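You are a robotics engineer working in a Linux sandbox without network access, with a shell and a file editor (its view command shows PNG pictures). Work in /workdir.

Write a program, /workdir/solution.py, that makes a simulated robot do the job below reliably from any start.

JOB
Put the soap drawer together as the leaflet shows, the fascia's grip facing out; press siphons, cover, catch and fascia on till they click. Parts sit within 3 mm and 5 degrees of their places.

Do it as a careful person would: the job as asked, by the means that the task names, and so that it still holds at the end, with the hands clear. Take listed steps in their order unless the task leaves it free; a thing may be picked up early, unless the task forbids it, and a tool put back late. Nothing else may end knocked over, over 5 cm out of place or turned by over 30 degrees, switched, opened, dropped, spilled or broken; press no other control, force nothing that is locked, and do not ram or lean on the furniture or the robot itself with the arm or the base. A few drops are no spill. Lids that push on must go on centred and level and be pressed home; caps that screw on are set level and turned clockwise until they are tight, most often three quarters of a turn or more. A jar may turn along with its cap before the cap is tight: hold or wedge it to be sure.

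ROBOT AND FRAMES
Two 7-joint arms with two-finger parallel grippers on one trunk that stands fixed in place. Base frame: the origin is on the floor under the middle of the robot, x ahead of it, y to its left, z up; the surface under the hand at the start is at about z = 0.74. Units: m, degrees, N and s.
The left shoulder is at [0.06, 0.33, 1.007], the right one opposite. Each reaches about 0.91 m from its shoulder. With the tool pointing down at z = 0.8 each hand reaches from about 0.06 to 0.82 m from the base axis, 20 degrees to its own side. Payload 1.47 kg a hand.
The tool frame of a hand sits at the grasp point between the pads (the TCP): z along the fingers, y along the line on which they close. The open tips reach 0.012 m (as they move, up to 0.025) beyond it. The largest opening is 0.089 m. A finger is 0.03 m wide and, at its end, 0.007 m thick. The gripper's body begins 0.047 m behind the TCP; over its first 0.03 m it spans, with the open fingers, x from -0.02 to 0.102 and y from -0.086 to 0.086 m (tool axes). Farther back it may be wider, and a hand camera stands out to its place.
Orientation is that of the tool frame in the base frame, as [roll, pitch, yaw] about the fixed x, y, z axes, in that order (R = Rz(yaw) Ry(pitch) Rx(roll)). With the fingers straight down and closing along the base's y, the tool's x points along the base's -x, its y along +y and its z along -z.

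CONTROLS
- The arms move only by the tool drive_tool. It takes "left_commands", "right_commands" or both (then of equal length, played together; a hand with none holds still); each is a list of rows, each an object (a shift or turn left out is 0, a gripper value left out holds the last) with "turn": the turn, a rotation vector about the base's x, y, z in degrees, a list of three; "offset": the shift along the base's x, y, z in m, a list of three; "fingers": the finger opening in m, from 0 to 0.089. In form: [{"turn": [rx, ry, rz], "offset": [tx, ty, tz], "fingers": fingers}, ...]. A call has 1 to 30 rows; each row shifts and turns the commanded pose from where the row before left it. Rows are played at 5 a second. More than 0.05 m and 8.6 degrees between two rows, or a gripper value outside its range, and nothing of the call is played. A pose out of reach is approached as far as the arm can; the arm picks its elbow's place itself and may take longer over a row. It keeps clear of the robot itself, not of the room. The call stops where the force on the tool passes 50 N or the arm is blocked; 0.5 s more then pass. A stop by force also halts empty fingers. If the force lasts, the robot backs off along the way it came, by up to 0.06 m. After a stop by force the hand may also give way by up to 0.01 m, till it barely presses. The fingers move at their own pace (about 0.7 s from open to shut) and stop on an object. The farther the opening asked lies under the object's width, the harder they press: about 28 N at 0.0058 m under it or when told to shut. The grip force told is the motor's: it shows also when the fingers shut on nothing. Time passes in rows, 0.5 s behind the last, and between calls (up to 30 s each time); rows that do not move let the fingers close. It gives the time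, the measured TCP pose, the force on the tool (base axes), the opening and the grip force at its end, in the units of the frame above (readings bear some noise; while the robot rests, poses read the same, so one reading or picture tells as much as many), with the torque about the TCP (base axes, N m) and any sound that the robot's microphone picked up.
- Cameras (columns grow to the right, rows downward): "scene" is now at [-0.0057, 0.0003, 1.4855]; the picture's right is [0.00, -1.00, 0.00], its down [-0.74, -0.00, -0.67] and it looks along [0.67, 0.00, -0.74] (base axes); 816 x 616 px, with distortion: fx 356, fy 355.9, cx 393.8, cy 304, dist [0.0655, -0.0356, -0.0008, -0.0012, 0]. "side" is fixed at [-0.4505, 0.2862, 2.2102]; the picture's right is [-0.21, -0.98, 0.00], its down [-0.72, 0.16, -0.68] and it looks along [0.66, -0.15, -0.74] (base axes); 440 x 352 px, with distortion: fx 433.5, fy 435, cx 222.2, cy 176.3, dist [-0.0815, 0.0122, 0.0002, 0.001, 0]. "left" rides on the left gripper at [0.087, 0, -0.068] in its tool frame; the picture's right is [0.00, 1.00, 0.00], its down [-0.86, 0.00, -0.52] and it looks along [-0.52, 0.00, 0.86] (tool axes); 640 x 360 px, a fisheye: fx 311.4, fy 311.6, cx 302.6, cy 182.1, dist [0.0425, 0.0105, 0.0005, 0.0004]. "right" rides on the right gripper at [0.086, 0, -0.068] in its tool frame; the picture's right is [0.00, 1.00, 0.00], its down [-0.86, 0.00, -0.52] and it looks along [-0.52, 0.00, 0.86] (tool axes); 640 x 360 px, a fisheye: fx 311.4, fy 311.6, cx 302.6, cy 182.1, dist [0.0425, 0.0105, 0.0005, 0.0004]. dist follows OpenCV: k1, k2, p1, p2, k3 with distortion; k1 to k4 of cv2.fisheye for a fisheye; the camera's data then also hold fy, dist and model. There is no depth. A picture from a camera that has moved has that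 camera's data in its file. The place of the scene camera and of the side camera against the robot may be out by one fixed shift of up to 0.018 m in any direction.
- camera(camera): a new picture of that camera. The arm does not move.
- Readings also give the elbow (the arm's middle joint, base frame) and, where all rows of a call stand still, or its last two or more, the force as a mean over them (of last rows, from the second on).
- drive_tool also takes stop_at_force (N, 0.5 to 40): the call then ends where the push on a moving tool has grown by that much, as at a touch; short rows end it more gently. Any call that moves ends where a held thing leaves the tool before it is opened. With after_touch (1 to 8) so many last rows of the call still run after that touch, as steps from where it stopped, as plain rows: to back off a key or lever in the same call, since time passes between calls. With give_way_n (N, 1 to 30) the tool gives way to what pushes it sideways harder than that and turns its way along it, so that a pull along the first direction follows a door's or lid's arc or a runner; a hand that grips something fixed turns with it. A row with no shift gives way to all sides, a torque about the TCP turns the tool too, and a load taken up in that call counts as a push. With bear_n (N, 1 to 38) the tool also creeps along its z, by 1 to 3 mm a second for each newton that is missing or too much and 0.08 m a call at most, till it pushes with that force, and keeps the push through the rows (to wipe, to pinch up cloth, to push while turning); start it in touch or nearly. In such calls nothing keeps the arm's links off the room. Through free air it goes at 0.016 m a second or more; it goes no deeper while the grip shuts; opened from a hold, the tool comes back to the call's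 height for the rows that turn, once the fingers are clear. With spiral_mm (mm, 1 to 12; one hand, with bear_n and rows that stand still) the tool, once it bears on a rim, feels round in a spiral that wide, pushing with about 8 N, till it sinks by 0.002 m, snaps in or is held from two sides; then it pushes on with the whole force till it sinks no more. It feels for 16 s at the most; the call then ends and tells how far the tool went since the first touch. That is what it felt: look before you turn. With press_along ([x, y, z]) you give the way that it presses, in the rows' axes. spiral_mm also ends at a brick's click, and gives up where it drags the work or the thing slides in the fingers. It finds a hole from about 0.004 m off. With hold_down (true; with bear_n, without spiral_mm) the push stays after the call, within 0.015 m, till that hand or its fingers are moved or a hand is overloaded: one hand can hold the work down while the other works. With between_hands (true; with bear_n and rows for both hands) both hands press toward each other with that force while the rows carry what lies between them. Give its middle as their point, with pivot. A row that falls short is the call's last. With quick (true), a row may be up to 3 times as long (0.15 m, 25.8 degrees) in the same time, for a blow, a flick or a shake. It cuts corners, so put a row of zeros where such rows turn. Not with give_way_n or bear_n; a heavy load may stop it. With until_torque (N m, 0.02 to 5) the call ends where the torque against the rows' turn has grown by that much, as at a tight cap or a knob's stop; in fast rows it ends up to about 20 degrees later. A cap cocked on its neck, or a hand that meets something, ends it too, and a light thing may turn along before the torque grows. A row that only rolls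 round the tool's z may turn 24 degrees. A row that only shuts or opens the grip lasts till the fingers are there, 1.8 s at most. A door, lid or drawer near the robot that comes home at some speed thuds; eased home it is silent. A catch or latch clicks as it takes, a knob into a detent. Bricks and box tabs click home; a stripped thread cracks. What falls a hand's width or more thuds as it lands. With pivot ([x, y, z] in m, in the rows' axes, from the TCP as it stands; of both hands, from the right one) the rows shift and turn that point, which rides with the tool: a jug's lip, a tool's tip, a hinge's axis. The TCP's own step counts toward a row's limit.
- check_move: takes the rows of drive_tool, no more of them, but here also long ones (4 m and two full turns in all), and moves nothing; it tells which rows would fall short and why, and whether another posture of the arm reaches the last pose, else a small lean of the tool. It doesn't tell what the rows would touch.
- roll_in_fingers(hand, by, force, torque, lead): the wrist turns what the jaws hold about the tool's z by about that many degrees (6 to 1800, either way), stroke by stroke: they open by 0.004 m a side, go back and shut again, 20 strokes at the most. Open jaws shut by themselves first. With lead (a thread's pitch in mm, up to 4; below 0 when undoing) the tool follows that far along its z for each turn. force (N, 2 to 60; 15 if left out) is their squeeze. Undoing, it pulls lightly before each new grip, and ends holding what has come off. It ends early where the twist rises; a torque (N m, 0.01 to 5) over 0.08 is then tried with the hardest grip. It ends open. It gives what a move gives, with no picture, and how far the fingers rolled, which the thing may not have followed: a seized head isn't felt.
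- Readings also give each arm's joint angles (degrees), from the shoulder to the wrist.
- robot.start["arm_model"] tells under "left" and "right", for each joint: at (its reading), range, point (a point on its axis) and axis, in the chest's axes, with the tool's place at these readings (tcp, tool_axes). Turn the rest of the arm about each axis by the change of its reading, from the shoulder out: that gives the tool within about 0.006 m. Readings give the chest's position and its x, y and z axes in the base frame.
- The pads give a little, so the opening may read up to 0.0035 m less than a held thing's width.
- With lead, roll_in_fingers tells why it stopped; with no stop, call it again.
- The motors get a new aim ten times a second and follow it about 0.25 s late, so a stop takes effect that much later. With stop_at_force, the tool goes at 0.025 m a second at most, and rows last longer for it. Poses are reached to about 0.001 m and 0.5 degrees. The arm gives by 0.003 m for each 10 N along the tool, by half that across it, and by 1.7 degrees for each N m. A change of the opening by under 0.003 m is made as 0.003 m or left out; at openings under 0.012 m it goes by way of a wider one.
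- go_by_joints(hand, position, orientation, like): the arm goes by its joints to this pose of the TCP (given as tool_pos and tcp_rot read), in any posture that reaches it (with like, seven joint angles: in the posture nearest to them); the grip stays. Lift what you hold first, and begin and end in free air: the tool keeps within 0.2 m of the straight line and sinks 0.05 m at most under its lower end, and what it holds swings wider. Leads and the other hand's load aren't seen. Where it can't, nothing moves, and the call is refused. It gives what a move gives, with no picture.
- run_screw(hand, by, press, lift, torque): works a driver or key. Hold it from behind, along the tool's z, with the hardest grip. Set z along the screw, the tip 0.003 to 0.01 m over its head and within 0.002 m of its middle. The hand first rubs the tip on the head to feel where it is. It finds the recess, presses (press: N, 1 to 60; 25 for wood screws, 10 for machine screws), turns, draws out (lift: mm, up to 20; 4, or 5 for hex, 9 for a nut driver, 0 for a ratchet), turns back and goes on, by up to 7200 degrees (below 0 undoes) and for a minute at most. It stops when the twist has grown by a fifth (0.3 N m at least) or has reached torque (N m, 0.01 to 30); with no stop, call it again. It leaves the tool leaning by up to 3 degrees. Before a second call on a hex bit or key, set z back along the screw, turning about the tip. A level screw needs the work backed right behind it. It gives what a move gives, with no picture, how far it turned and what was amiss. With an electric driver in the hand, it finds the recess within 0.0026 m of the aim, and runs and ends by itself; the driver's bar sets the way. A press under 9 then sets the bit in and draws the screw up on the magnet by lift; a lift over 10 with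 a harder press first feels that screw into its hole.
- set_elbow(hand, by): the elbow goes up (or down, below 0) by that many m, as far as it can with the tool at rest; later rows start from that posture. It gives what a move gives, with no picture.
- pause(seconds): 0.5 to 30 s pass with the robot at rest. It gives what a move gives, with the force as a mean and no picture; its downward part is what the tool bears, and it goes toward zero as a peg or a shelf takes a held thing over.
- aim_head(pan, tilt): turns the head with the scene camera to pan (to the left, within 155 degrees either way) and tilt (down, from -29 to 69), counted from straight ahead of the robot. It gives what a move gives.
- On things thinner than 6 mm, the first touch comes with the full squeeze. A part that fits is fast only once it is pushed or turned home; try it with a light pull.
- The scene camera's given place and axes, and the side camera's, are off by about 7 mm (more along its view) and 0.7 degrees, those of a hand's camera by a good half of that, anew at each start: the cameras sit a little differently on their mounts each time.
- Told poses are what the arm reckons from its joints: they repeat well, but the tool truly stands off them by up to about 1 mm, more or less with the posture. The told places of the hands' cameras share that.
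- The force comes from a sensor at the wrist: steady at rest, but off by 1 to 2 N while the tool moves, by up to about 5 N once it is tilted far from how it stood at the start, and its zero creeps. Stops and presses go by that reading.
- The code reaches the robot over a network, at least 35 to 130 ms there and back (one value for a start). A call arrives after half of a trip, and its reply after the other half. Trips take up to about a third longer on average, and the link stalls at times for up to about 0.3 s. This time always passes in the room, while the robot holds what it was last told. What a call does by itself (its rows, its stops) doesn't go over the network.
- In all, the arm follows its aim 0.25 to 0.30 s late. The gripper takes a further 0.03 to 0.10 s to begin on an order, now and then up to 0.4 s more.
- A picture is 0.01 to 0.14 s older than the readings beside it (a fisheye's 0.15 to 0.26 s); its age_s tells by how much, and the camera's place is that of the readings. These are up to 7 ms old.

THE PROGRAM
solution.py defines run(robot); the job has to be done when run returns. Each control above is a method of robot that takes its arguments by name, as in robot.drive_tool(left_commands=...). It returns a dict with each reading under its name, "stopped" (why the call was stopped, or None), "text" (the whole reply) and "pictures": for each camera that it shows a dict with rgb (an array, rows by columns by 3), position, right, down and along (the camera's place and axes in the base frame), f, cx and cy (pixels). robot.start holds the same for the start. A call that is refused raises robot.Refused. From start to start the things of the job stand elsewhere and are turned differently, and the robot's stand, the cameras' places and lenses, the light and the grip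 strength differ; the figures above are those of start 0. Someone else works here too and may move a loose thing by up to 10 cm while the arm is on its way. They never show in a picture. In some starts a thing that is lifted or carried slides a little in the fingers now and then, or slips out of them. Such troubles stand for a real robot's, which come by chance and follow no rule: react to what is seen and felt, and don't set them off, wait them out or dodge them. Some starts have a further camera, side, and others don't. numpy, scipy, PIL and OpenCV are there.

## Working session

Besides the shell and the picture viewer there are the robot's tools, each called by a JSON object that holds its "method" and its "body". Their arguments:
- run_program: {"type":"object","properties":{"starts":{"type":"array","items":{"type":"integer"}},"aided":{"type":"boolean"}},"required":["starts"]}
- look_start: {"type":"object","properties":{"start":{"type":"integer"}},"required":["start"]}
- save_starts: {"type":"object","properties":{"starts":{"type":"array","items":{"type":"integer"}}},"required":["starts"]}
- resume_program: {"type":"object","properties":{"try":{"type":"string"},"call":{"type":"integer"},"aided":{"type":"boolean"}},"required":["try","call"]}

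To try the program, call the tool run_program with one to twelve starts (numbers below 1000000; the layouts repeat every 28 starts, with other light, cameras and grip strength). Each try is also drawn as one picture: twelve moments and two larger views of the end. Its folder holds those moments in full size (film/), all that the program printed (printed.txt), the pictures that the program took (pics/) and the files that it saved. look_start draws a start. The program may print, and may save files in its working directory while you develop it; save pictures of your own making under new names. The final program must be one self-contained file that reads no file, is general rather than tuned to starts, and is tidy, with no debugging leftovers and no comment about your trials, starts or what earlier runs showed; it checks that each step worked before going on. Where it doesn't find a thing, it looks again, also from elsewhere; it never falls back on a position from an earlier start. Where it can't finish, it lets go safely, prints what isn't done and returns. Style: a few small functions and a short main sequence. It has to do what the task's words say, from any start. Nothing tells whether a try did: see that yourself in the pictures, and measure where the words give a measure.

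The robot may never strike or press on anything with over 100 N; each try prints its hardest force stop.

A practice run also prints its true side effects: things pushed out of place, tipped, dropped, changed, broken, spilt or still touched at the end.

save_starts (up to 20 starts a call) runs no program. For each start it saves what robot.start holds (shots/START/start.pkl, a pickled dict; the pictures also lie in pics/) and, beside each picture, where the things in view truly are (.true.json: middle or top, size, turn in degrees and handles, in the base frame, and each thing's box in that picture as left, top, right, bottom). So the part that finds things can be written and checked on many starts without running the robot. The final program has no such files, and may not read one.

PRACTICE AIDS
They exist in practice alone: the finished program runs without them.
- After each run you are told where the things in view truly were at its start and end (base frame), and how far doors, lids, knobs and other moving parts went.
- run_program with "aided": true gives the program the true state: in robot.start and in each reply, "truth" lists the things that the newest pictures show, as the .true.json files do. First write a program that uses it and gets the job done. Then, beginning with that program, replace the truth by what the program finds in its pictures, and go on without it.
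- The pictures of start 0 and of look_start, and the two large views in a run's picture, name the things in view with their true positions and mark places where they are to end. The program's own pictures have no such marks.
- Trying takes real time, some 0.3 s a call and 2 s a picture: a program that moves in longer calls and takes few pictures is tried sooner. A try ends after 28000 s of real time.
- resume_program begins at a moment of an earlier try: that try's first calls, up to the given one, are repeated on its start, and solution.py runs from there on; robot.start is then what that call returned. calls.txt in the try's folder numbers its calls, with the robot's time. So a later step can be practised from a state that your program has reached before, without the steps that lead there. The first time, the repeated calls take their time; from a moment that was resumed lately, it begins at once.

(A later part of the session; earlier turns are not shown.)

```bash
cd /workdir; cat src/e_travel.py src/f_find.py
```

```text
# ---------------------------------------------------------------- getting about

AREA = (270, -560, 1030, 560)
WALL = bounds(UPRIGHT, [box((1040, 1100), 3000, (0, 1000))])
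HOVER = 55.0


class Bench:
    """Both arms, and what is known about the things on the table."""

    def __init__(self, robot):
        readings = dict(robot.start)
        self.arms = [Arm(robot, side, readings) for side in ("left", "right")]
        self.poses = {}         # of the things that rest on the table
        self.seated = {}        # of the parts that are in, counted from the shell
        self.sure = set()       # the things of which it is known which way round they lie
        self.shunned = []       # tool poses that led to trouble

    def other(self, arm):
        return self.arms[arm is self.arms[0]]

    def boxes(self, *leave_out, margin=0.0):
        poses = {**self.poses, **{name: self.poses["shell"] @ seat for name, seat in self.seated.items()}}
        return [one for name, pose in poses.items() if name not in leave_out
                for one in bounds(pose, KINDS[name].bulk, margin)]


def room(tools, balls, boxes):
    """For each tool pose, the least distance from the balls to the table and the boxes."""
    centres = apply(tools, balls[:, :3])
    return (np.minimum(gap(centres, boxes), centres[..., 2]) - balls[:, 3]).min(-1)


def load_balls(arm, opening):
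    """The balls that cover the hand and what it holds."""
    if not arm.held:
        return np.vstack([hand_balls(opening), hand_balls(arm.opening)])
    points = apply(arm.held.hold, skin(KINDS[arm.held.name].bulk, 22))
    return np.vstack([hand_balls(arm.opening), np.pad(points, ((0, 0), (0, 1)))])


def arm_boxes(arm):
    """The room that an arm takes up as it stands."""
    links = [one for centre in arm.link_balls(arm.joints[None])[0] for one in bounds(shift(*centre), [box(100, 100, 100)])]
    hand = [box(70, 170, (-85, -30)), box((-62, 105), 100, (-280, -60)), *finger_solids(arm.opening)]
    return links + bounds(arm.pose, hand)


def ease(bench, arm, tools, opening, boxes, ways=()):
    """The cost of each tool pose for the arm: infinite if it is out of reach or in the way of something.

    Each of the ways is a function that gives further poses which have to be fit as well.
    """
    balls = hand_balls(opening)
    balls[balls[:, 3] > 0, 3] += 4
    cost = np.where(room(tools, balls, []) > 0.8, 0.0, np.inf)
    cost[norm(tools[:, :3, 3] - 230 * tools[:, :3, 2] - arm.shoulder, axis=1) > 730] = np.inf
    for poses in (tools, *(way(tools) for way in ways)):
        live = np.flatnonzero(np.isfinite(cost))
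        free = room(poses[live], balls, boxes + WALL) if len(live) else np.zeros(0)
        cost[live] += np.where(free > 0, 0.3 * ramp(free, 12, 0), np.inf)
        live = np.flatnonzero(np.isfinite(cost))
        if len(live):
            joints, strain = arm.postures(poses[live])
            strain[gap(arm.link_balls(joints), boxes + WALL).min(1) < 65] = np.inf
            cost[live] += (strain + abs(joints - arm.joints).max(1) / 500) / (1 + len(ways))
    for pose in bench.shunned:
        distance, angle = apart(tools, pose)
        cost += 2 * ((distance < 40) & (angle < 20))
    return cost


def backed(tools, distance=HOVER):
    return tools @ shift(z=-distance)


def lifted(tools, height=HOVER):
    return shift(z=height) @ tools


def line(a, b, spacing=15):
    """Poses along the straight way from a to b, without a."""
    offset, spin = difference(a, b)
    count = 1 + int(max(norm(offset) / spacing, norm(spin) / 8))
    return [shift(*a[:3, 3] + k / count * offset) @ turn(*k / count * spin) @ shift(*-a[:3, 3]) @ a
            for k in range(1, count + 1)]


def raised(arm, pose, balls, height):
    """The pose lifted till all is that high, and drawn in if the reach asks for it; with its joints."""
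    pose = lifted(pose, max(0, height - room(pose, balls, [])))
    inward = unit((arm.shoulder - pose[:3, 3]) * (1, 1, 0))
    poses = np.array([shift(*pull * inward) @ pose for pull in (0, 20, 50, 100)])
    joints, strain = arm.postures(poses)
    best = np.argmin(strain + (0, 2, 4, 6))
    return (poses[best], joints[best]) if np.isfinite(strain[best]) else (None, None)


def routes(bench, arm, goal, opening, floor):
    """Clear ways to the goal, the lowest first: up, across by the joints, and down."""
    start, balls = arm.pose, load_balls(arm, opening)
    boxes = bench.boxes() + WALL + arm_boxes(bench.other(arm))
    least = min(12, room(start, balls, boxes) - 2, max(0, room(goal, balls, boxes) - 2))
    nearby = norm(goal[:2, 3] - start[:2, 3]) < 90
    for height in [0] * int(nearby) + [floor + more for more in (0, 40, 80, 140, 220)]:
        (first, begin), (last, end) = (raised(arm, pose, balls, height) for pose in (start, goal))
        if first is None or last is None:
            continue
        begin[6] += 360 * np.round((arm.joints[6] - begin[6]) / 360)
        joints = np.linspace(begin, end, 2 + int(abs(end - begin).max() / 15))
        way = [first, *arm.forward(joints)[0][1:-1], last, goal]
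        dense = np.array([pose for a, b in zip([start, *way], way) for pose in line(a, b)])
        if room(dense, balls, boxes).min() > least and gap(arm.link_balls(joints), boxes).min() > 55:
            yield [pose for before, pose in zip([start, *way], way) if max(apart(before, pose)) > 0.01] or [goal]


def home(arm):
    return shift(330, np.copysign(560, arm.shoulder[1]), 250) @ turn(z=180) @ DOWN


def travel(bench, arm, goal, opening=None, floor=85):
    """Takes the hand to the goal, if need be by way of its home, where it may change its posture."""
    for detour in (False, True):
        for way in routes(bench, arm, goal, opening or arm.opening, floor):
            if len(way) <= 30 and arm.can_follow(way):
                return arm.move(*way, pace=25 if arm.held else 45, opening=opening)
        if not detour:
            go_home(bench, arm)
    bench.shunned.append(goal)
    raise Failed(f"the {arm.side} hand finds no clear way")


def go_home(bench, arm):
    goal = home(arm)
    for way in routes(bench, arm, goal, arm.opening, 130):
        if len(way) <= 30 and arm.can_follow(way):
            return arm.move(*way, pace=25 if arm.held else 45)
    inward = unit((arm.shoulder - arm.pose[:3, 3]) * (1, 1, 0))
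    for pull in (0, 60, 120, 200):
        high = shift(*pull * inward) @ lifted(arm.pose, max(0, 220 - room(arm.pose, load_balls(arm, OPEN), [])))
        if arm.can_follow([high]):
            arm.move(high)
            return arm.swing(goal, arm.postures(goal[None])[0][0])
    raise Failed(f"the {arm.side} hand finds no way home")


def park(bench, arm):
    if apart(arm.pose, home(arm))[0] > 20:
        go_home(bench, arm)


# ---------------------------------------------------------------- finding things

@dataclass
class Sighting:
    """One way in which a thing may lie, and how well the pictures bear it out."""
    pose: np.ndarray
    support: float
    evidence: float
    score: float


def around(point, radius):
    return (*np.maximum(point[:2] - radius, AREA[:2]), *np.minimum(point[:2] + radius, AREA[2:]))


def recognise(bench, name, shots, area):
    """The distinct ways in which the thing may lie in the area, the likeliest first."""
    kind, known = KINDS[name], bench.poses.get(name)
    boxes = bench.boxes(name, margin=1)
    rough = leaflet_guesses(shots, area) if name == "leaflet" else guesses(kind, shots, area, boxes)
    if name in PLATES and "block" in bench.poses:
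        rough += [bench.poses["block"] @ quarter @ slot for quarter in (UPRIGHT, turn(z=90)) for slot in SLOTS]
    found = []
    for guess in rough if known is None else [known, *rough]:
        pose, support = refine(kind, shots, guess, boxes, (15, 15, 0, 0, 0, 6) if name == "leaflet" else ON_TABLE)
        evidence = hole_evidence(kind, shots, pose, boxes)
        trusted = name in bench.sure and kind.alike(pose, known) or name in PLATES and pose[2, 2] > 0.9
        found.append(Sighting(pose, support, evidence, support + 0.5 * evidence + 0.3 * trusted))
    found = sorted((one for one in found if one.support > 0.2), key=lambda one: -one.score)
    return [one for i, one in enumerate(found) if not any(kind.alike(one.pose, better.pose) for better in found[:i])]


def update(bench, name, shots, area):
    """Notes where the shots show the thing; returns the ways of lying that are still in question."""
    if name in PLATES and "block" in bench.poses:
        update(bench, "block", shots, around(bench.poses["block"][:3, 3], 170))
    found = recognise(bench, name, shots, area)
    found = [one for one in found if one.score > found[0].score - 0.25]
    if found:
        bench.poses[name] = found[0].pose
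        (bench.sure.add if len(found) == 1 or not KINDS[name].holes else bench.sure.discard)(name)
    return found


def look(bench, arms, target, distance, wish):
    """A picture of the target from the easiest place; wish(tools, eyes) adds to the cost of places."""
    boxes, choices = bench.boxes(margin=15), []
    for arm in arms:
        ahead = np.degrees(np.arctan2(*(target - arm.shoulder)[1::-1]))
        options = np.array(list(product((0, 20, 40, 55), range(0, 360, 30), (0, 60, 140))))
        tools = np.array([shift(*target) @ turn(z=ahead) @ turn(y=-lean) @ turn(z=heading) @ DOWN
                          @ shift(z=-distance - more) for lean, heading, more in options])
        eyes = apply(tools, [CAMERA])[:, 0]
        costs = ease(bench, arm, tools, OPEN, boxes) + wish(tools, eyes) + options[:, 0] / 100 + options[:, 2] / 100
        costs += 2 * ramp(unit(eyes - target)[:, 2], 0.6, 0.3) + 3 * ramp(room(tools, hand_balls(OPEN), []), 40, 20)
        costs += 5 * hidden(eyes, target + 25 * unit(eyes - target), [b for b in bench.boxes() if gap(target, [b]) > 8])
        choices.append((costs.min(), arm, tools[costs.argmin()]))
    cost, arm, tool = min(choices, key=lambda choice: choice[0])
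    if not np.isfinite(cost):
        raise Failed("there is no place to look from")
    park(bench, bench.other(arm))
    travel(bench, arm, tool, OPEN)
    return arm.snap()


def novelty(shots):
    """A wish for places unlike those of these shots."""
    return lambda tools, _: sum(2 * ramp(apart(tools, shot.tool)[1], 100, 0) for shot in shots)


def survey(bench, heading=90):
    """Pictures of the whole table from high up."""
    shots = []
    for arm, side in zip(bench.arms, (1, -1)):
        park(bench, bench.other(arm))
        for y in (100, 340):
            travel(bench, arm, shift(570, side * y, 320) @ turn(z=side * heading) @ turn(y=15) @ DOWN, OPEN)
            shots.append(arm.snap())
    return shots


def take_stock(bench, shots, names):
    for name in names:
        bench.poses.pop(name, None)
        bench.sure.discard(name)
    for name in names:
        update(bench, name, shots, AREA)
        bench.sure.discard(name)


def loose(bench):
    return [name for name in KINDS if name not in (*bench.seated, "leaflet", "shell")]


def search(bench, name):
    """Looks all over the table again for a thing that is not where it was."""
    for heading in (90, -90, 150):
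        shots = survey(bench, heading)
        update(bench, "shell", shots, AREA)
        take_stock(bench, shots, loose(bench))
        if name in bench.poses:
            return
    raise Failed(f"the {name} is not to be seen")


def locate(bench, name):
    """Looks at a thing from close by, from more sides if it is not plain which way round it lies."""
    kind, shots, rivals = KINDS[name], [], []
    for _ in range(4):
        if name not in bench.poses:
            search(bench, name)
            shots = []
        target = kind.centre(bench.poses[name])
        normals = [-pose[:3, 2] for pose in [one.pose for one in rivals if not one.evidence] or [bench.poses[name]]]

        def wish(tools, eyes):
            facing = (unit(eyes - target) @ np.transpose(normals)) * bool(kind.holes)
            return novelty(shots)(tools, eyes) - 1.5 * ramp(facing if rivals else abs(facing), 0.3, 0.65).sum(1)

        shots.append(look(bench, bench.arms, target, 50 + 0.55 * kind.size, wish))
        rivals = update(bench, name, shots, around(target, 120 + kind.size / 2))
        if rivals and name in bench.sure and norm(kind.centre(rivals[0].pose) - target) < 40:
            return
        if not rivals and len(shots) > 1 and name != "shell":
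            del bench.poses[name]
    if not rivals:
        raise Failed(f"the {name} is not to be seen")


def calibrate(bench, arm):
    """Finds how the camera truly sits on the hand, from views of the shell's rim from all sides."""
    kind, shots = KINDS["shell"], []
    for _ in range(8):
        shots.append(look(bench, [arm], apply(bench.poses["shell"], [(0, 0, RIM)])[0], 190, novelty(shots)))
        before = bench.poses["shell"]
        if not update(bench, "shell", shots[-1:], around(before[:3, 3], 240)):
            shots.pop()
        elif not kind.alike(before, bench.poses["shell"], 16, 3):
            shots = shots[-1:]
        if len(shots) >= 4 and fit_mount(bench, arm, shots):
            return shots
    raise Failed(f"the {arm.side} camera could not be calibrated")


def fit_mount(bench, arm, shots):
    """Fits the camera's mount, the shell's pose and a little play for each shot; tells if they agree."""
    rough, cameras = bench.poses["shell"], [shot.camera for shot in shots]

    def unpack(x):
        return twist(x[:6] * (5, 5, 7, 0.5, 0.5, 0.5)), rough @ twist([*x[6:9] * (6, 6, 0.5), 0, 0, 2 * x[9]])

    def place(x, i):
        mount, pose = unpack(x)
        return cameras[i] @ inv(cameras[i] @ mount) @ shift(*0.25 * x[10 + 3 * i:13 + 3 * i]) @ pose

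    x, support = fit(KINDS["shell"], shots, place, 10 + 3 * len(shots), [], (14, 10, 7, 5, 3, 3, 1.5, 1.5))
    if support < 0.6 or abs(x).max() > 5:
        return False
    mount, pose = unpack(x)
    arm.mount, arm.table = arm.mount @ mount, arm.table + pose[2, 3]
    bench.poses["shell"] = shift(z=-pose[2, 3]) @ pose
    return True


def get_bearings(bench):
    """Finds the leaflet and the shell, calibrates both cameras on the shell, then finds all the rest."""
    for heading in (90, -90, 150):
        shots = survey(bench, heading)
        take_stock(bench, shots, list(KINDS))
        if "shell" in bench.poses and "leaflet" in bench.poses:
            for arm in bench.arms[::-1]:
                calibrate(bench, arm)
            return take_stock(bench, shots, loose(bench))
    raise Failed("the shell and the leaflet are not to be seen")
```

```bash
cd /workdir; cat src/g_plan.py src/h_job.py
```

```text
# ---------------------------------------------------------------- planning

ROUGH = 3.0     # a grasp that costs this much will do to move a part, but not to seat it
RELEASE = 10.0


@dataclass
class Grasp:
    name: str
    tool: np.ndarray        # the tool's pose for the pick
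    hold: np.ndarray        # the thing's pose in the tool frame
    width: float
    opening: float
    cost: float


@dataclass
class Move:
    cost: float
    arm: Arm
    grasp: Grasp
    target: np.ndarray


def grasps(name, pose):
    """The ways to grip a resting thing from above: plumb or leaning, and square to it or askew."""
    kind, found = KINDS[name], []
    vertical = np.argmax(abs(pose[2, :3]))
    up = np.eye(3)[vertical] * np.sign(pose[2, vertical])
    for axis, side in product({0, 1, 2} - {vertical}, (1, -1)):
        frame = np.eye(4)
        frame[:3, :3] = np.transpose([np.cross(side * np.eye(3)[axis], up), side * np.eye(3)[axis], up])
        handle = apply(inv(frame), kind.solids[-1])
        (length, width, height), middle = np.ptp(handle, axis=0), (handle.min(0) + handle.max(0)) / 2
        depth = min(kind.depth if up[2] > 0 else 26, height - min(2.5, height / 5))
        round_about = kind.symmetry > 2 and vertical == 2
        skews = (0, 14, -14, 30, -30) if kind.size < 150 else (0,)
        for lean, skew in product((0, 15, -15, 28, -28, 35, -35, 45, -45, 58, -58), skews):
            for along in (-15, 65, -65) if length > 100 else {0, 3.5 * np.sign(lean) * (length < 30)}:
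                tip = middle + (along, 0, height / 2 - depth + 15 * abs(np.sin(np.radians(lean))))
                square = frame @ shift(*tip) @ turn(y=lean) @ DOWN @ shift(z=-tip_depth(min(width, OPEN)))
                tool = pose @ frame @ shift(*tip) @ turn(z=skew) @ inv(frame @ shift(*tip)) @ square
                cost = abs(lean) / 40 + 0.7 * (axis != kind.pinch and not round_about) + (abs(along) > 60) * (ROUGH if up[2] > 0 else 0.5)
                cost += (ROUGH + abs(skew) / 20) * (skew != 0 and not round_about)
                opening = min(OPEN, width + 22 + abs(skew) / 2 * (not round_about))
                if width < 76 and depth > 11 * abs(np.sin(np.radians(2 * lean))) * (up[2] > 0):
                    found.append(Grasp(name, tool, inv(square), width, opening, cost))
    return found


def picks(bench, arm, name, pose, goal=None, limit=np.inf):
    """The grasps that the arm can take, the easiest first, with their costs.

    If a goal is given, only those count that keep the hand off the table there.
    """
    kind, found = KINDS[name], []
    own = [] if name == "shell" or kind.symmetry > 2 else bounds(pose, kind.solids)
    boxes = bench.boxes(name, margin=2) + own
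    options = [grasp for grasp in grasps(name, pose) if grasp.cost < limit
               and (goal is None or room(goal @ inv(grasp.hold), hand_balls(grasp.width), []) > 1.5)]
    for opening in {grasp.opening for grasp in options}:
        group = [grasp for grasp in options if grasp.opening == opening]
        costs = ease(bench, arm, np.array([grasp.tool for grasp in group]), opening, boxes, (backed, lifted))
        found += [(cost + grasp.cost, grasp) for cost, grasp in zip(costs, group) if np.isfinite(cost)]
    return sorted(found, key=lambda pick: pick[0])


def placings(bench, arm, grasp, targets, extra):
    """The moves that set a held thing down at the targets; `extra` is added to their costs."""
    boxes = bench.boxes(grasp.name, margin=1)
    costs = extra + ease(bench, arm, targets @ inv(grasp.hold), grasp.width + RELEASE, boxes, (backed, lifted))
    return [Move(cost, arm, grasp, target) for cost, target in zip(costs, targets) if np.isfinite(cost)]


def moves(bench, name, pose, targets, extra=0.0, limit=np.inf):
    """The ways to take a thing from its pose to one of the targets with one hand, the best first."""
    found = []
    for arm in bench.arms if len(targets) else ():
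        options = (placings(bench, arm, grasp, targets, cost + extra)
                   for cost, grasp in picks(bench, arm, name, pose, targets[0], limit))
        found += [move for group in islice(filter(None, options), 3) for move in group]
    return sorted(found, key=lambda move: move.cost)


def plan_insert(bench, name, pose):
    kind = KINDS[name]
    if pose[2, 2] < 0.9 and name not in PLATES:
        return None
    found = moves(bench, name, pose, bench.poses["shell"] @ shift(*kind.seat) @ kind.turns, limit=ROUGH)
    return found[0] if found else None


def leeway(bench, name, poses):
    """How far a thing at each of these poses is from all others, with room kept for the fascia."""
    kept = [KINDS["fascia"].solids[0] + KINDS["fascia"].seat]
    boxes = bench.boxes(name) + ([] if name == "shell" else bounds(bench.poses["shell"], kept))
    return gap(apply(poses, skin(KINDS[name].solids + kept * (name == "shell"), 30)), boxes).min(-1)


def spots(bench, name, rest):
    """Free poses within easy reach for a thing that rests in this way, and how far each is out of the way."""
    kind = KINDS[name]
    grid = np.array(list(product(range(350, 660, 30), range(-480, 481, 30), [0])), float)
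    here = kind.centre(bench.poses.get(name, bench.poses["shell"]))
    reaches = np.array([norm((grid - arm.shoulder)[:, :2], axis=1) for arm in bench.arms])
    costs = norm(grid - here, axis=1) / 500 + ramp(reaches.min(0), 520, 700) + 0.5 * ramp(reaches.max(0), 560, 700)
    costs += 4 * ramp(gap(grid, bench.boxes(name)), 75 + kind.size / 3, 20)
    chosen = []
    while len(chosen) < 12:
        chosen.append((grid[costs.argmin()], costs.min()))
        costs += 3 * ramp(norm(grid - chosen[-1][0], axis=1), 90, 0)
    poses = np.array([kind.resting(rest, x, y, yaw) for (x, y, _), _ in chosen for yaw in range(0, 360, 30)])
    free = leeway(bench, name, poses) > 25
    return poses[free], np.repeat([cost for _, cost in chosen], 12)[free]


def next_cost(bench, name, pose):
    """What the step costs that takes a part on from this pose: to its seat, or up on its feet."""
    if pose[2, 2] > 0.9 or name in PLATES:
        move = plan_insert(bench, name, pose)
        return move.cost if move else np.inf
    goal = None if name == "fascia" else UPRIGHT
    return min((cost for arm in bench.arms for cost, _ in picks(bench, arm, name, pose, goal, ROUGH)), default=np.inf)


def best_onward(bench, name, options):
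    """Of these moves, the one that is best together with the step after it."""
    tried = []
    for move in sorted(options, key=lambda move: move.cost):
        if len(tried) < 30 and sum(np.isfinite(cost) for cost, _ in tried) < 5:
            if not any(KINDS[name].alike(move.target, old.target, 5, 5) for _, old in tried):
                tried.append((move.cost + next_cost(bench, name, move.target), move))
    cost, move = min(tried, key=lambda pair: pair[0], default=(np.inf, None))
    return move if np.isfinite(cost) else None


def plan_transfer(bench, name, rest):
    """A move that leaves a part resting in this way, within easy reach."""
    pose = bench.poses[name]
    limit = ROUGH if rest[2, 2] - pose[2, 2] > 0.5 else np.inf
    return best_onward(bench, name, moves(bench, name, pose, *spots(bench, name, rest), limit))


def awkwardness(bench, poses):
    """How hard the seats are to reach with the shell at each of these poses."""
    total = 0
    for name in ORDER:
        if name not in bench.seated:
            seats = apply(poses, [KINDS[name].seat])[:, 0]
            here = bench.poses.get(name, bench.poses["shell"])[:3, 3]
            nearest = min(bench.arms, key=lambda arm: norm(here - arm.shoulder))
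            total += np.min([(np.maximum(0, norm((seats - arm.shoulder)[:, :2], axis=1) - 620) / 45) ** 2
                             + arm.crossing(seats) + (arm is not nearest) * (9 if name in PLATES else 0.5)
                             for arm in bench.arms], 0)
    return total


def plan_shell(bench):
    """A move that makes the seats clearly easier to reach, if there is one."""
    pose = bench.poses["shell"]
    now = awkwardness(bench, pose[None])[0] + 20 * (leeway(bench, "shell", pose) < 8)
    poses = np.array([shift(x, y) @ turn(z=yaw) @ shift(*-pose[:3, 3]) @ pose for x, y, yaw in
                      product(range(420, 700, 30), range(-240, 421, 30), range(-180, 180, 30))])
    distance, angle = apart(poses, pose)
    costs = awkwardness(bench, poses) + distance / 200 + angle / 150
    for i in np.flatnonzero(costs < now - 2):
        free = leeway(bench, "shell", poses[i])
        costs[i] += ramp(free, 90, 25) if free > 25 else np.inf
    best = [i for i in np.argsort(costs)[:60] if costs[i] < now - 2]
    found = moves(bench, "shell", pose, poses[best], costs[best])
    return found[0] if found else None


def hands_apart(first, second):
    """The gap between the hands of two grasps on one thing."""
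    a, b = (hand_balls(grasp.opening) for grasp in (first, second))
    distances = norm(apply(inv(first.hold), a[:, :3])[:, None] - apply(inv(second.hold), b[:, :3]), axis=-1)
    return (distances - a[:, None, 3] - b[:, 3]).min()


def plan_handover(bench, name):
    """One move up to a meeting place, and one by the other hand from there to a standing pose."""
    meetings = np.array([shift(x, y, 190) @ turn(z=yaw) @ turn(x=roll) for x, y, yaw, roll in
                         product((450, 540), (-80, 0, 80), range(0, 360, 30), (35, 55))])
    boxes, options = bench.boxes(name, margin=20), []
    targets, extra = spots(bench, name, UPRIGHT)
    for giver in bench.arms:
        taker = bench.other(giver)
        takes = [(grasp, ease(bench, taker, meetings @ inv(grasp.hold), grasp.opening, boxes, (backed,)))
                 for grasp in grasps(name, UPRIGHT) if grasp.cost < 0.4]
        for cost, first in picks(bench, giver, name, bench.poses[name])[:8]:
            giving = cost + ease(bench, giver, meetings @ inv(first.hold), OPEN, boxes, (backed,))
            for second, taking in takes:
                costs = giving + taking + second.cost
                if np.isfinite(costs.min()) and hands_apart(first, second) > 12:
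                    options.append((Move(costs.min(), giver, first, meetings[costs.argmin()]), second))
    for up, second in sorted(options, key=lambda option: option[0].cost)[:4]:
        down = best_onward(bench, name, placings(bench, bench.other(up.arm), second, targets, extra))
        if down:
            return up, down
    return None


def plan_drag(bench, name):
    """An arm, a tool pose that presses on the top of a far part, and the shift that draws it nearer."""
    kind, pose, options = KINDS[name], bench.poses[name], []
    corners = kind.solids[-1]
    points = apply(pose, skin([kind.middle + (corners - kind.middle) * np.clip(1 - 28 / np.ptp(corners, axis=0), 0, 1)], 25))
    points[:, 2] = apply(pose, corners)[:, 2].max()
    boxes = bench.boxes(name, margin=4)
    for arm, swerve, length in product(bench.arms, (0, 30, -30, 60, -60), (110, 70)):
        ahead = np.degrees(np.arctan2(*(kind.centre(pose) - arm.shoulder)[1::-1]))
        pull = turn(z=ahead + swerve) @ shift(-length) @ turn(z=-ahead - swerve)
        swept = np.vstack([apply(step, skin(kind.solids, 20)) for step in line(pose, pull @ pose)[1:]])
        if gap(swept, boxes).min() > min(0, gap(apply(pose, skin(kind.solids, 20)), boxes).min()):
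            tools = np.array([shift(*point) @ turn(z=ahead) @ turn(y=-lean) @ turn(z=heading) @ DOWN @ shift(z=-25)
                              for point, lean, heading in product(np.unique(points.round(), axis=0), (25, 40, 52), (90, -90))])
            costs = ease(bench, arm, tools, 0, boxes, (backed, lambda poses: pull @ poses))
            costs += abs(swerve) / 40 + 40 / length
            options.append((costs.min(), arm, tools[costs.argmin()], pull))
    best = min(options, key=lambda option: option[0], default=[np.inf])
    return best[1:] if np.isfinite(best[0]) else None


# ---------------------------------------------------------------- handling

IN_FINGERS = (3, 0.3, 3, 0.3, 4, 0.5)
UNDER_HAND = (3, 3, 0.7, 0.3, 0.3, 2)


def touch(arm, goal, force, pace=1.0):
    """Goes slowly toward the goal till something pushes back; tells whether it did."""
    return bool(arm.play(rows_between(arm.pose, goal, pace), stop_at_force=force))


def close_on(arm, grasp):
    arm.grip(0)
    if not grasp.width - 4.5 < arm.opening < grasp.width + 2.5:
        raise Failed(f"the fingers missed the {grasp.name}")
    arm.held = replace(grasp)


def check_hold(bench, arm, shot):
    """Makes sure that the thing is still in the fingers, and notes how it has slid in them."""
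    held = arm.held
    if arm.opening < held.width - 5:
        arm.held = None
        raise Failed(f"the {held.name} slipped out of the fingers")
    pose, support = refine(KINDS[held.name], [shot], shot.tool @ held.hold, [], IN_FINGERS, shot.tool)
    if support > 0.3:
        held.hold = inv(shot.tool) @ pose


def pick(bench, arm, grasp):
    """Looks once more from just above, grips the thing and lifts it."""
    name, kind, planned = grasp.name, KINDS[grasp.name], bench.poses[grasp.name]
    hover = backed(grasp.tool)
    park(bench, bench.other(arm))
    travel(bench, arm, hover, OPEN if room(hover, hand_balls(OPEN), bench.boxes()) > 12 else grasp.opening)
    seen = update(bench, name, [arm.snap()], around(kind.centre(planned), 120 + kind.size / 2))
    if not seen or not kind.alike(planned, seen[0].pose, 8, 12):
        raise Failed(f"the {name} is not where it was")
    pose = min(seen[0].pose @ kind.turns, key=lambda one: apart(one, planned)[1])
    tool = pose @ inv(planned) @ grasp.tool
    arm.move(backed(tool, 30), opening=grasp.opening)
    arm.move(tool, pace=4, stop_at_force=8)
    close_on(arm, grasp)
    bench.poses.pop(name)
    if name != "shell":
        check_hold(bench, arm, arm.snap())
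    arm.move(lifted(arm.pose, 25), pace=8)


def let_go(arm):
    """Opens the fingers a little and draws them back; returns the pose at which the thing was left."""
    pose = arm.pose @ arm.held.hold
    arm.grip(max(arm.opening, arm.held.width) + RELEASE)
    arm.held = None
    arm.move(backed(arm.pose, 20), backed(arm.pose), pace=12)
    return pose


def put_down(bench, arm, target):
    name = arm.held.name
    travel(bench, arm, lifted(target @ inv(arm.held.hold), 35), floor=15 if name == "shell" else 85)
    if name != "shell":
        check_hold(bench, arm, arm.snap())
    tool = target @ inv(arm.held.hold)
    if room(tool, hand_balls(arm.opening), []) < -1:
        raise Failed(f"the {name} has slid too far in the fingers")
    arm.move(lifted(tool, 5), pace=10)
    touch(arm, lifted(tool, -1), 3)
    let_go(arm)
    bench.poses[name] = target


def carry_out(bench, move):
    pick(bench, move.arm, move.grasp)
    put_down(bench, move.arm, move.target)


def hand_over(bench, up, down):
    """One hand lifts the part and holds it out; the other takes it and stands it on the table."""
    giver, taker = up.arm, down.arm
    pick(bench, giver, up.grasp)
    travel(bench, giver, up.target @ inv(giver.held.hold))
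    check_hold(bench, giver, giver.snap())
    pose = giver.pose @ giver.held.hold
    travel(bench, taker, backed(pose @ inv(down.grasp.hold)), OPEN)
    pose, _ = refine(KINDS[up.grasp.name], [taker.snap()], pose, arm_boxes(giver), (3, 2, 2, 1, 2, 1), pose)
    taker.move(pose @ inv(down.grasp.hold), opening=down.grasp.opening, pace=5, stop_at_force=8)
    close_on(taker, down.grasp)
    let_go(giver)
    giver.move(backed(giver.pose, 30))
    park(bench, giver)
    put_down(bench, taker, down.target)


def drag(bench, name, arm, tool, pull):
    """Presses lightly on the top of a part that is too far off to be gripped, and draws it nearer."""
    park(bench, bench.other(arm))
    travel(bench, arm, backed(tool), 0)
    arm.move(lifted(tool, 14))
    if not touch(arm, lifted(tool, -4), 5):
        raise Failed(f"the {name} was not felt")
    arm.move(pull @ arm.pose, pace=8)
    arm.move(backed(arm.pose))
    bench.poses[name] = pull @ bench.poses[name]


def line_up(bench, arm, seat):
    """Holds the part just over its seat, by pictures of the rim and the part; returns the tool's goal."""
    for _ in range(4):
        shot = arm.snap()
        check_hold(bench, arm, shot)
        part = bounds(arm.pose @ arm.held.hold, KINDS[arm.held.name].solids, 2)
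        shell, support = refine(KINDS["shell"], [shot], bench.poses["shell"], part + seated_boxes(bench), UNDER_HAND)
        if support < 0.4:
            raise Failed("the shell is not where it was")
        bench.poses["shell"] = shell
        goal = shell @ seat @ inv(arm.held.hold)
        over = lifted(goal, 60 - seat[2, 3])
        distance, _ = apart(arm.pose, over)
        arm.move(over, pace=10)
        if distance < 3:
            return goal
    raise Failed("the part does not settle over its seat")


def seated_boxes(bench):
    return bench.boxes(*bench.poses, margin=2)


def insert(bench, move):
    arm, name = move.arm, move.grasp.name
    seat = inv(bench.poses["shell"]) @ move.target
    pick(bench, arm, move.grasp)
    travel(bench, arm, lifted(move.target @ inv(arm.held.hold), 60 - seat[2, 3]))
    goal = line_up(bench, arm, seat)
    dbg("SEAT", name, "goal", pz(goal), "at", pz(arm.pose))
    touch(arm, lifted(goal, -3), 6, 2.5)
    dbg("SEAT touched", arm.pose[:3, 3] - goal[:3, 3], arm.force)
    arm.snap()
    if KINDS[name].clicks:
        for force in (12, 12, 12):
            touch(arm, lifted(arm.pose, -12), force, 1)
            dbg("SEAT pressed", arm.pose[:3, 3] - goal[:3, 3], arm.force)
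            if arm.force[2] > 30:
                break
        arm.snap()
    let_go(arm)
    bench.seated[name] = seat
    arm.snap()


def advance(bench, name):
    """Takes a part one step nearer to its seat."""
    locate(bench, name)
    pose = bench.poses[name]
    if move := plan_insert(bench, name, pose):
        return insert(bench, move)
    if name == "fascia" and pose[2, 2] < 0.9:
        if name in bench.sure and (pair := plan_handover(bench, name)):
            return hand_over(bench, *pair)
    elif name in bench.sure and (move := plan_transfer(bench, name, UPRIGHT)):
        return carry_out(bench, move)
    if move := plan_transfer(bench, name, KINDS[name].rests[0]):
        return carry_out(bench, move)
    if plan := plan_drag(bench, name):
        return drag(bench, name, *plan)
    raise Failed(f"there is no way to take the {name}")


def recover(bench):
    for arm in bench.arms:
        if arm.held:
            raise SystemExit
        if room(arm.pose, hand_balls(arm.opening), bench.boxes()) < 40:
            arm.grip(arm.opening + RELEASE)
            arm.move(backed(arm.pose))


def bring_shell(bench):
    if move := plan_shell(bench):
        carry_out(bench, move)
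        locate(bench, "shell")


def run(robot):
    bench = Bench(robot)
    get_bearings(bench)
    bring_shell(bench)
    for name in ORDER:
        for _ in range(6):
            try:
                advance(bench, name)
            except Failed as problem:
                dbg("FAILED", problem)
                recover(bench)
            if name in bench.seated:
                break
    for arm in bench.arms:
        park(bench, arm)
```

```bash
cd /workdir; cat dev/dbg.py dev/off.py dev/build.sh dev/t_plan.py dev/mont.py
```

```text
# ---- development wrapper
import pickle as _pk, time as _tm, traceback as _tb, inspect as _in
np.set_printoptions(precision=1,suppress=True,linewidth=170)
_LOG=[]; _T0=_tm.time(); _STATE={'calls':0}; _OUT=[]
_TN={'shell':'soap drawer shell','gate':'liquid gate','divider':'prewash divider','cover':'softener cover','catch':'release catch','fascia':'drawer fascia','block':'slotted block'}
def dbg(*a):
    b=_STATE.get('bench'); r=b.arms[0].readings if b else {}
    line=' '.join(['[%3.0f|c%d|p%d]'%(r.get('clock',0),_STATE['calls'],len(_LOG)-1)]+[('%.2f'%x if isinstance(x,(float,np.floating)) else str(x)) for x in a])
    with open('log.txt','a') as f: f.write(line+'\n')
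def pz(T):
    return '(%.1f %.1f %.1f | %.1f %.1f %.1f)'%(*T[:3,3],*Rotation.from_matrix(T[:3,:3]).as_euler('zyx',degrees=True)[::-1])
def _lean(T): return np.degrees(np.arccos(min(1,-T[2,2])))
def _show(m): return m and '%s c%.1f lean %.0f>%.0f w%.0f g%.1f at(%.0f,%.0f)'%(m.arm.side[0],m.cost,_lean(m.grasp.tool),_lean(m.target@inv(m.grasp.hold)),m.grasp.width,m.grasp.cost,*m.target[:2,3])
def _truth(name):
    for o in _STATE.get('truth') or []:
        if o['name']==_TN.get(name,name): return 'true(%.0f %.0f %.0f y%.0f t%.0f)'%(*(np.array(o['centre'])*1000-(0,0,740)),o['yaw'],o['tilt'])
    return ''
def _wrap(name,before=None,after=None,owner=None):
    f=getattr(owner,name) if owner else globals().get(name)
    if f is None: return
    def g(*a,**k):
        s=before(*a,**k) if before else None
        r=f(*a,**k)
        if after: after(r,s,*a,**k)
        return r
    setattr(owner,name,g) if owner else globals().__setitem__(name,g)
def _bench(r,s,self,robot): _STATE['bench']=self
_wrap('__init__',after=_bench,owner=Bench)
def _shot(r,s,self,arm,picture):
    b=_STATE['bench']; self.index=len(_LOG)
    tag=[f.function for f in _in.stack(0)[1:12] if f.function not in('g','_shot','snap','__init__','look')][0]
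    _LOG.append(dict(tag=tag,cam=arm.side,pic=picture,mount=arm.mount.copy(),table=arm.table,colour=arm.table_colour,poses=dict(b.poses),seated=dict(b.seated),
        held=arm.held and (arm.held.name,arm.held.hold.copy()),truth=arm.readings.get('truth'),state={k:v for k,v in arm.readings.items() if k not in('pictures','arm_model','text','truth')}))
_wrap('__init__',after=_shot,owner=Shot)
def _call(r,s,self,control,**k):
    _STATE['calls']+=1
    if r.get('truth'): _STATE['truth']=r['truth']
    with open('replies.txt','a') as f: f.write('#%d %s %s %s\n%s\n'%(_STATE['calls'],self.side,control,{a:(b if 'commands' not in a else len(b)) for a,b in k.items()},r['text']))
    snd=[l for l in r['text'].splitlines() if 'sound' in l or 'heard' in l or 'microphone' in l]
    if r.get('stopped') or snd: dbg('   ',self.side,control,'stopped:',str(r.get('stopped'))[:110],snd or '')
_wrap('call',after=_call,owner=Arm)
def _cf(r,s,self,poses):
    _STATE['calls']+=1
    if not r: dbg('    cannot follow',self.side,pz(poses[-1]),self.joints)
_wrap('can_follow',after=_cf,owner=Arm)
def _upd(r,s,bench,name,shots,area):
    dbg('  see',name,' | '.join('s%.2f e%.1f up%.0f'%(o.support,o.evidence,o.pose[2,2]) for o in r),r and '(%.1f %.1f) y%.0f'%(*KINDS[name].centre(r[0].pose)[:2],np.degrees(np.arctan2(r[0].pose[1,0],r[0].pose[0,0]))),'sure' if name in bench.sure else '',_truth(name))
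_wrap('update',after=_upd)
_wrap('fit_mount',after=lambda r,s,bench,arm,shots: dbg('mount',arm.side,r,len(shots),pz(arm.mount),'table %.2f'%arm.table,pz(bench.poses['shell']),'sup',_STATE['support']))
def _fit(r,s,*a): _STATE['support']=r[1]
_wrap('fit',after=_fit)
_wrap('check_hold',before=lambda b,arm,shot: arm.held.hold.copy(),after=lambda r,s,b,arm,shot,*a: dbg('  hold',arm.held.name,'w%.1f'%arm.opening,'s%.2f'%_STATE['support'],'d',arm.held.hold[:3,:3]@KINDS[arm.held.name].middle+arm.held.hold[:3,3]-s[:3,:3]@KINDS[arm.held.name].middle-s[:3,3],difference(s,arm.held.hold)[1],_truth(arm.held.name)))
def _ref(r,s,kind,shots,pose,boxes,spread=None,*a):
    if spread is not None and spread is not ON_TABLE and spread is not IN_FINGERS and kind is not KINDS['leaflet']: dbg('  refit s%.2f'%r[1],*difference(pose,r[0]))
_wrap('refine',after=_ref)
_wrap('carry_out',before=lambda b,m: dbg('MOVE',m.grasp.name,_show(m)))
_wrap('insert',before=lambda b,m: dbg('INSERT',m.grasp.name,_show(m)),after=lambda r,s,b,m: dbg('DONE',m.grasp.name,_truth(m.grasp.name),_truth('shell')))
_wrap('hand_over',before=lambda b,u,d: dbg('HAND',_show(u),'/',_show(d)))
_wrap('drag',before=lambda b,n,arm,tool,pull: dbg('DRAG',n,arm.side,pz(tool),pull[:2,3]))
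def _failed(r,s,self,*a): dbg('!! Failed:',*a)
_wrap('__init__',after=_failed,owner=Failed)
_run=run
def run(robot):
    try: _run(robot)
    except BaseException as e:
        dbg('CRASH',_tb.format_exc()); print('CRASH',repr(e))
    finally:
        dbg('END real %.0f cpu %.0f'%(_tm.time()-_T0,_tm.process_time()))
        _pk.dump(_LOG,open('log.pkl','wb'))
"""offline harness"""
import glob,pickle,sys,time,json
_src=''.join(open(f).read() for f in sorted(glob.glob('/workdir/src/[a-z]_*.py')))
open('/tmp/all_src.py','w').write(_src)
exec(compile(_src,'/tmp/all_src.py','exec'))
np.set_printoptions(precision=2,suppress=True,linewidth=170)
def pz(T):
    return '(%.1f %.1f %.1f | %.1f %.1f %.1f)'%(*T[:3,3],*Rotation.from_matrix(T[:3,:3]).as_euler('xyz',degrees=True))
class FakeRobot:
    class Refused(Exception): pass
    def __init__(s,start): s.start=start
def start_of(n): return pickle.load(open(f'/workdir/shots/{n%28}/start.pkl','rb'))
def truth_of(n):
    t={}
    for f in glob.glob(f'/workdir/shots/{n%28}/pics/*.true.json'):
        j=json.load(open(f))
        for o in (j if isinstance(j,list) else j.get('things',j)): t[o['name']]=o
    return t
TN={'shell':'soap drawer shell','gate':'liquid gate','divider':'prewash divider','blue siphon':'blue siphon','green siphon':'green siphon','cover':'softener cover','catch':'release catch','fascia':'drawer fascia','block':'slotted block'}
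def load(run):
    run=run if '/' in run else '/workdir/runs/'+run
    L=pickle.load(open(run+'/log.pkl','rb'))
    n=int(run.split('start')[-1])
    rb=FakeRobot(start_of(n)); shots=[]; col={}
    for v in L:
        a=Arm(rb,v['cam'],v['state'])
        if 'mount' in v: a.mount=v['mount']; a.table=v['table']
        s=Shot(a,v['pic']); s.tag=v.get('tag'); s.log=v
        if v.get('colour') is not None: a.table_colour=v['colour']
        else: a.table_colour=col.setdefault(v['cam'],table_colour(s))
        shots.append(s)
    return shots
def start_shots(n):
    st=start_of(n); rb=FakeRobot(st); out=[]
    for side in('left','right'):
        a=Arm(rb,side,st); s=Shot(a,st['pictures'][side]); a.table_colour=table_colour(s); out.append(s)
    return out
def mont(ims,cols,out='/tmp/a.png',sc=1):
    ims=[i if i.ndim==3 else np.dstack([i]*3) for i in ims]
    ims=[cv2.resize(i,None,fx=sc,fy=sc,interpolation=cv2.INTER_CUBIC) if sc!=1 else i for i in ims]
    h=max(i.shape[0] for i in ims); w=max(i.shape[1] for i in ims)
    rows=-(-len(ims)//cols)
    M=np.zeros((h*rows,w*cols,3),np.uint8)
    for k,i in enumerate(ims):
        M[k//cols*h:k//cols*h+i.shape[0],k%cols*w:k%cols*w+i.shape[1]]=np.clip(i,0,255)
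    cv2.imwrite(out,M[...,::-1])
def draw(shot,items,sc=1,crop=None,boxes=()):
    im=cv2.resize(shot.rgb,None,fx=sc,fy=sc,interpolation=cv2.INTER_CUBIC); px=[]
    for kind,pose in items:
        m=measure(shot,kind,pose,boxes,3)
        if m is None: continue
        for p,c in zip(m[1],m[4]):
            cv2.circle(im,tuple(np.int32(np.round(((p+0.5)*sc-0.5)*16))),12,(255,255*float(c),0),-1,cv2.LINE_8,4)
        px.append(m[1])
    if crop and px:
        c=(np.vstack(px).min(0)+np.vstack(px).max(0))/2*sc
        x,y=np.clip(c-np.array(crop)/2,0,np.array(im.shape[1::-1])-crop).astype(int)
        im=im[y:y+crop[1],x:x+crop[0]]
    return im
def rectified(shot,area,cell,z=0):
    x,y=np.meshgrid(np.arange(area[0],area[2],cell),np.arange(area[1],area[3],cell))
    p=shot.project(np.stack([x.ravel(),y.ravel(),0*x.ravel()+z],1)).reshape(*x.shape,2).astype(np.float32)
    return cv2.remap(shot.rgb,p[...,0],p[...,1],cv2.INTER_LINEAR)
#!/bin/bash
# build.sh [files...] : development build;  build.sh final : the clean program
cd /workdir
if [ "$1" = final ]; then cat src/[a-z]_*.py > solution.py; else cat src/[a-z]_*.py "$@" dev/dbg.py > solution.py; fi
python3 -m py_compile solution.py && wc -l solution.py
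from off import *
def true_poses(n):
    T=truth_of(n); P={}
    for name,tn in TN.items():
        k=KINDS[name]
        if name=='block': continue
        o=T[tn]; x,y=np.array(o['centre'][:2])*1000; yaw=o['yaw']
        if name=='shell': P[name]=shift(x,y)@turn(z=yaw)@shift(0,12,0)
        elif name in PLATES: P[name]=shift(x,y,4)@turn(z=yaw)
        elif 'siphon' in name: P[name]=k.resting(ON_FRONT,x,y,yaw+90)
        else: P[name]=k.resting(k.rests[0],x,y,yaw)
    P['block']=shift(*(P['gate'][:3,3]+P['divider'][:3,3])/2-(0,0,4))@turn(z=T['liquid gate']['yaw'])
    P['leaflet']={10:shift(790,-130)@turn(z=-103),12:shift(780,-130)@turn(z=-90)}.get(n,shift(860,-30)@turn(z=-90))
    return P
def lean(T): return np.degrees(np.arccos(min(1,-T[2,2])))
def show(m): return '%s c%.1f lean %.0f>%.0f w%.0f g%.1f at(%.0f,%.0f)'%(m.arm.side[0],m.cost,lean(m.grasp.tool),lean(m.target@inv(m.grasp.hold)),m.grasp.width,m.grasp.cost,*m.target[:2,3])
def sim(n):
    b=Bench(FakeRobot(start_of(n))); b.poses=true_poses(n); t=time.time(); out=[]
    m=plan_shell(b)
    if m: out.append('SHELL '+show(m)+' %.1f>%.1f'%(awkwardness(b,b.poses['shell'][None])[0],awkwardness(b,m.target[None])[0])); b.poses['shell']=m.target
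    else: out.append('shell stays %.1f'%awkwardness(b,b.poses['shell'][None])[0])
    for name in ORDER:
        o=name+':'
        for k in range(5):
            m=plan_insert(b,name,b.poses[name])
            if m:
                o+=' INS '+show(m); b.seated[name]=inv(b.poses['shell'])@m.target; del b.poses[name]; break
            if name=='fascia' and b.poses[name][2,2]<0.5:
                h=plan_handover(b,name)
                if h: o+=' HAND '+show(h[0])+' / '+show(h[1]); b.poses[name]=h[1].target; continue
            elif (m:=plan_transfer(b,name,UPRIGHT)): o+=' STAND '+show(m); b.poses[name]=m.target; continue
            if (m:=plan_transfer(b,name,KINDS[name].rests[0])): o+=' FETCH '+show(m); b.poses[name]=m.target; continue
            if (d:=plan_drag(b,name)): o+=' DRAG %s %.0f'%(d[0].side[0],lean(d[1])); b.poses[name]=d[2]@b.poses[name]; continue
            o+=' !!!STUCK'; break
        else: o+=' !!!LOOP'
        out.append(o)
    return out,time.time()-t
if __name__=='__main__':
    for n in eval(sys.argv[1]):
        o,t=sim(n)
        if len(sys.argv)>2: o=[x for x in o if any(k in x for k in('SHELL','shell','FETCH','DRAG','!!!','HAND')) or __import__('re').search(r'c([3-9]|\d\d)\.',x)]
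        print(n,'%.0fs'%t,*o,sep='\n  ',flush=True)
import sys,pickle,cv2,numpy as np
def mont(ims,cols,out,sc=1):
    ims=[cv2.resize(i,None,fx=sc,fy=sc,interpolation=cv2.INTER_CUBIC) if sc!=1 else i for i in ims]
    h=max(i.shape[0] for i in ims); w=max(i.shape[1] for i in ims)
    rows=-(-len(ims)//cols)
    M=np.zeros((h*rows,w*cols,3),np.uint8)
    for k,i in enumerate(ims):
        M[k//cols*h:k//cols*h+i.shape[0],k%cols*w:k%cols*w+i.shape[1]]=i
    cv2.imwrite(out,M)
if __name__=='__main__':
    L=pickle.load(open(sys.argv[1]+'/log.pkl','rb'))
    if len(sys.argv)==2:
        print([(i,l['tag']) for i,l in enumerate(L)]); sys.exit()
    idx=eval(sys.argv[2]); cols=int(sys.argv[3]); sc=float(sys.argv[4]) if len(sys.argv)>4 else 1
    crop=eval(sys.argv[5]) if len(sys.argv)>5 else None
    ims=[]
    for i in idx:
        im=L[i]['pic']['rgb'][...,::-1].copy()
        if crop: im=im[crop[1]:crop[3],crop[0]:crop[2]]
        im=cv2.resize(im,None,fx=sc,fy=sc,interpolation=cv2.INTER_CUBIC)
        cv2.putText(im,f"{i} {L[i]['tag']}",(4,14),0,0.5,(0,255,255),1); ims.append(im)
    mont(ims,cols,'/tmp/a.png')
```

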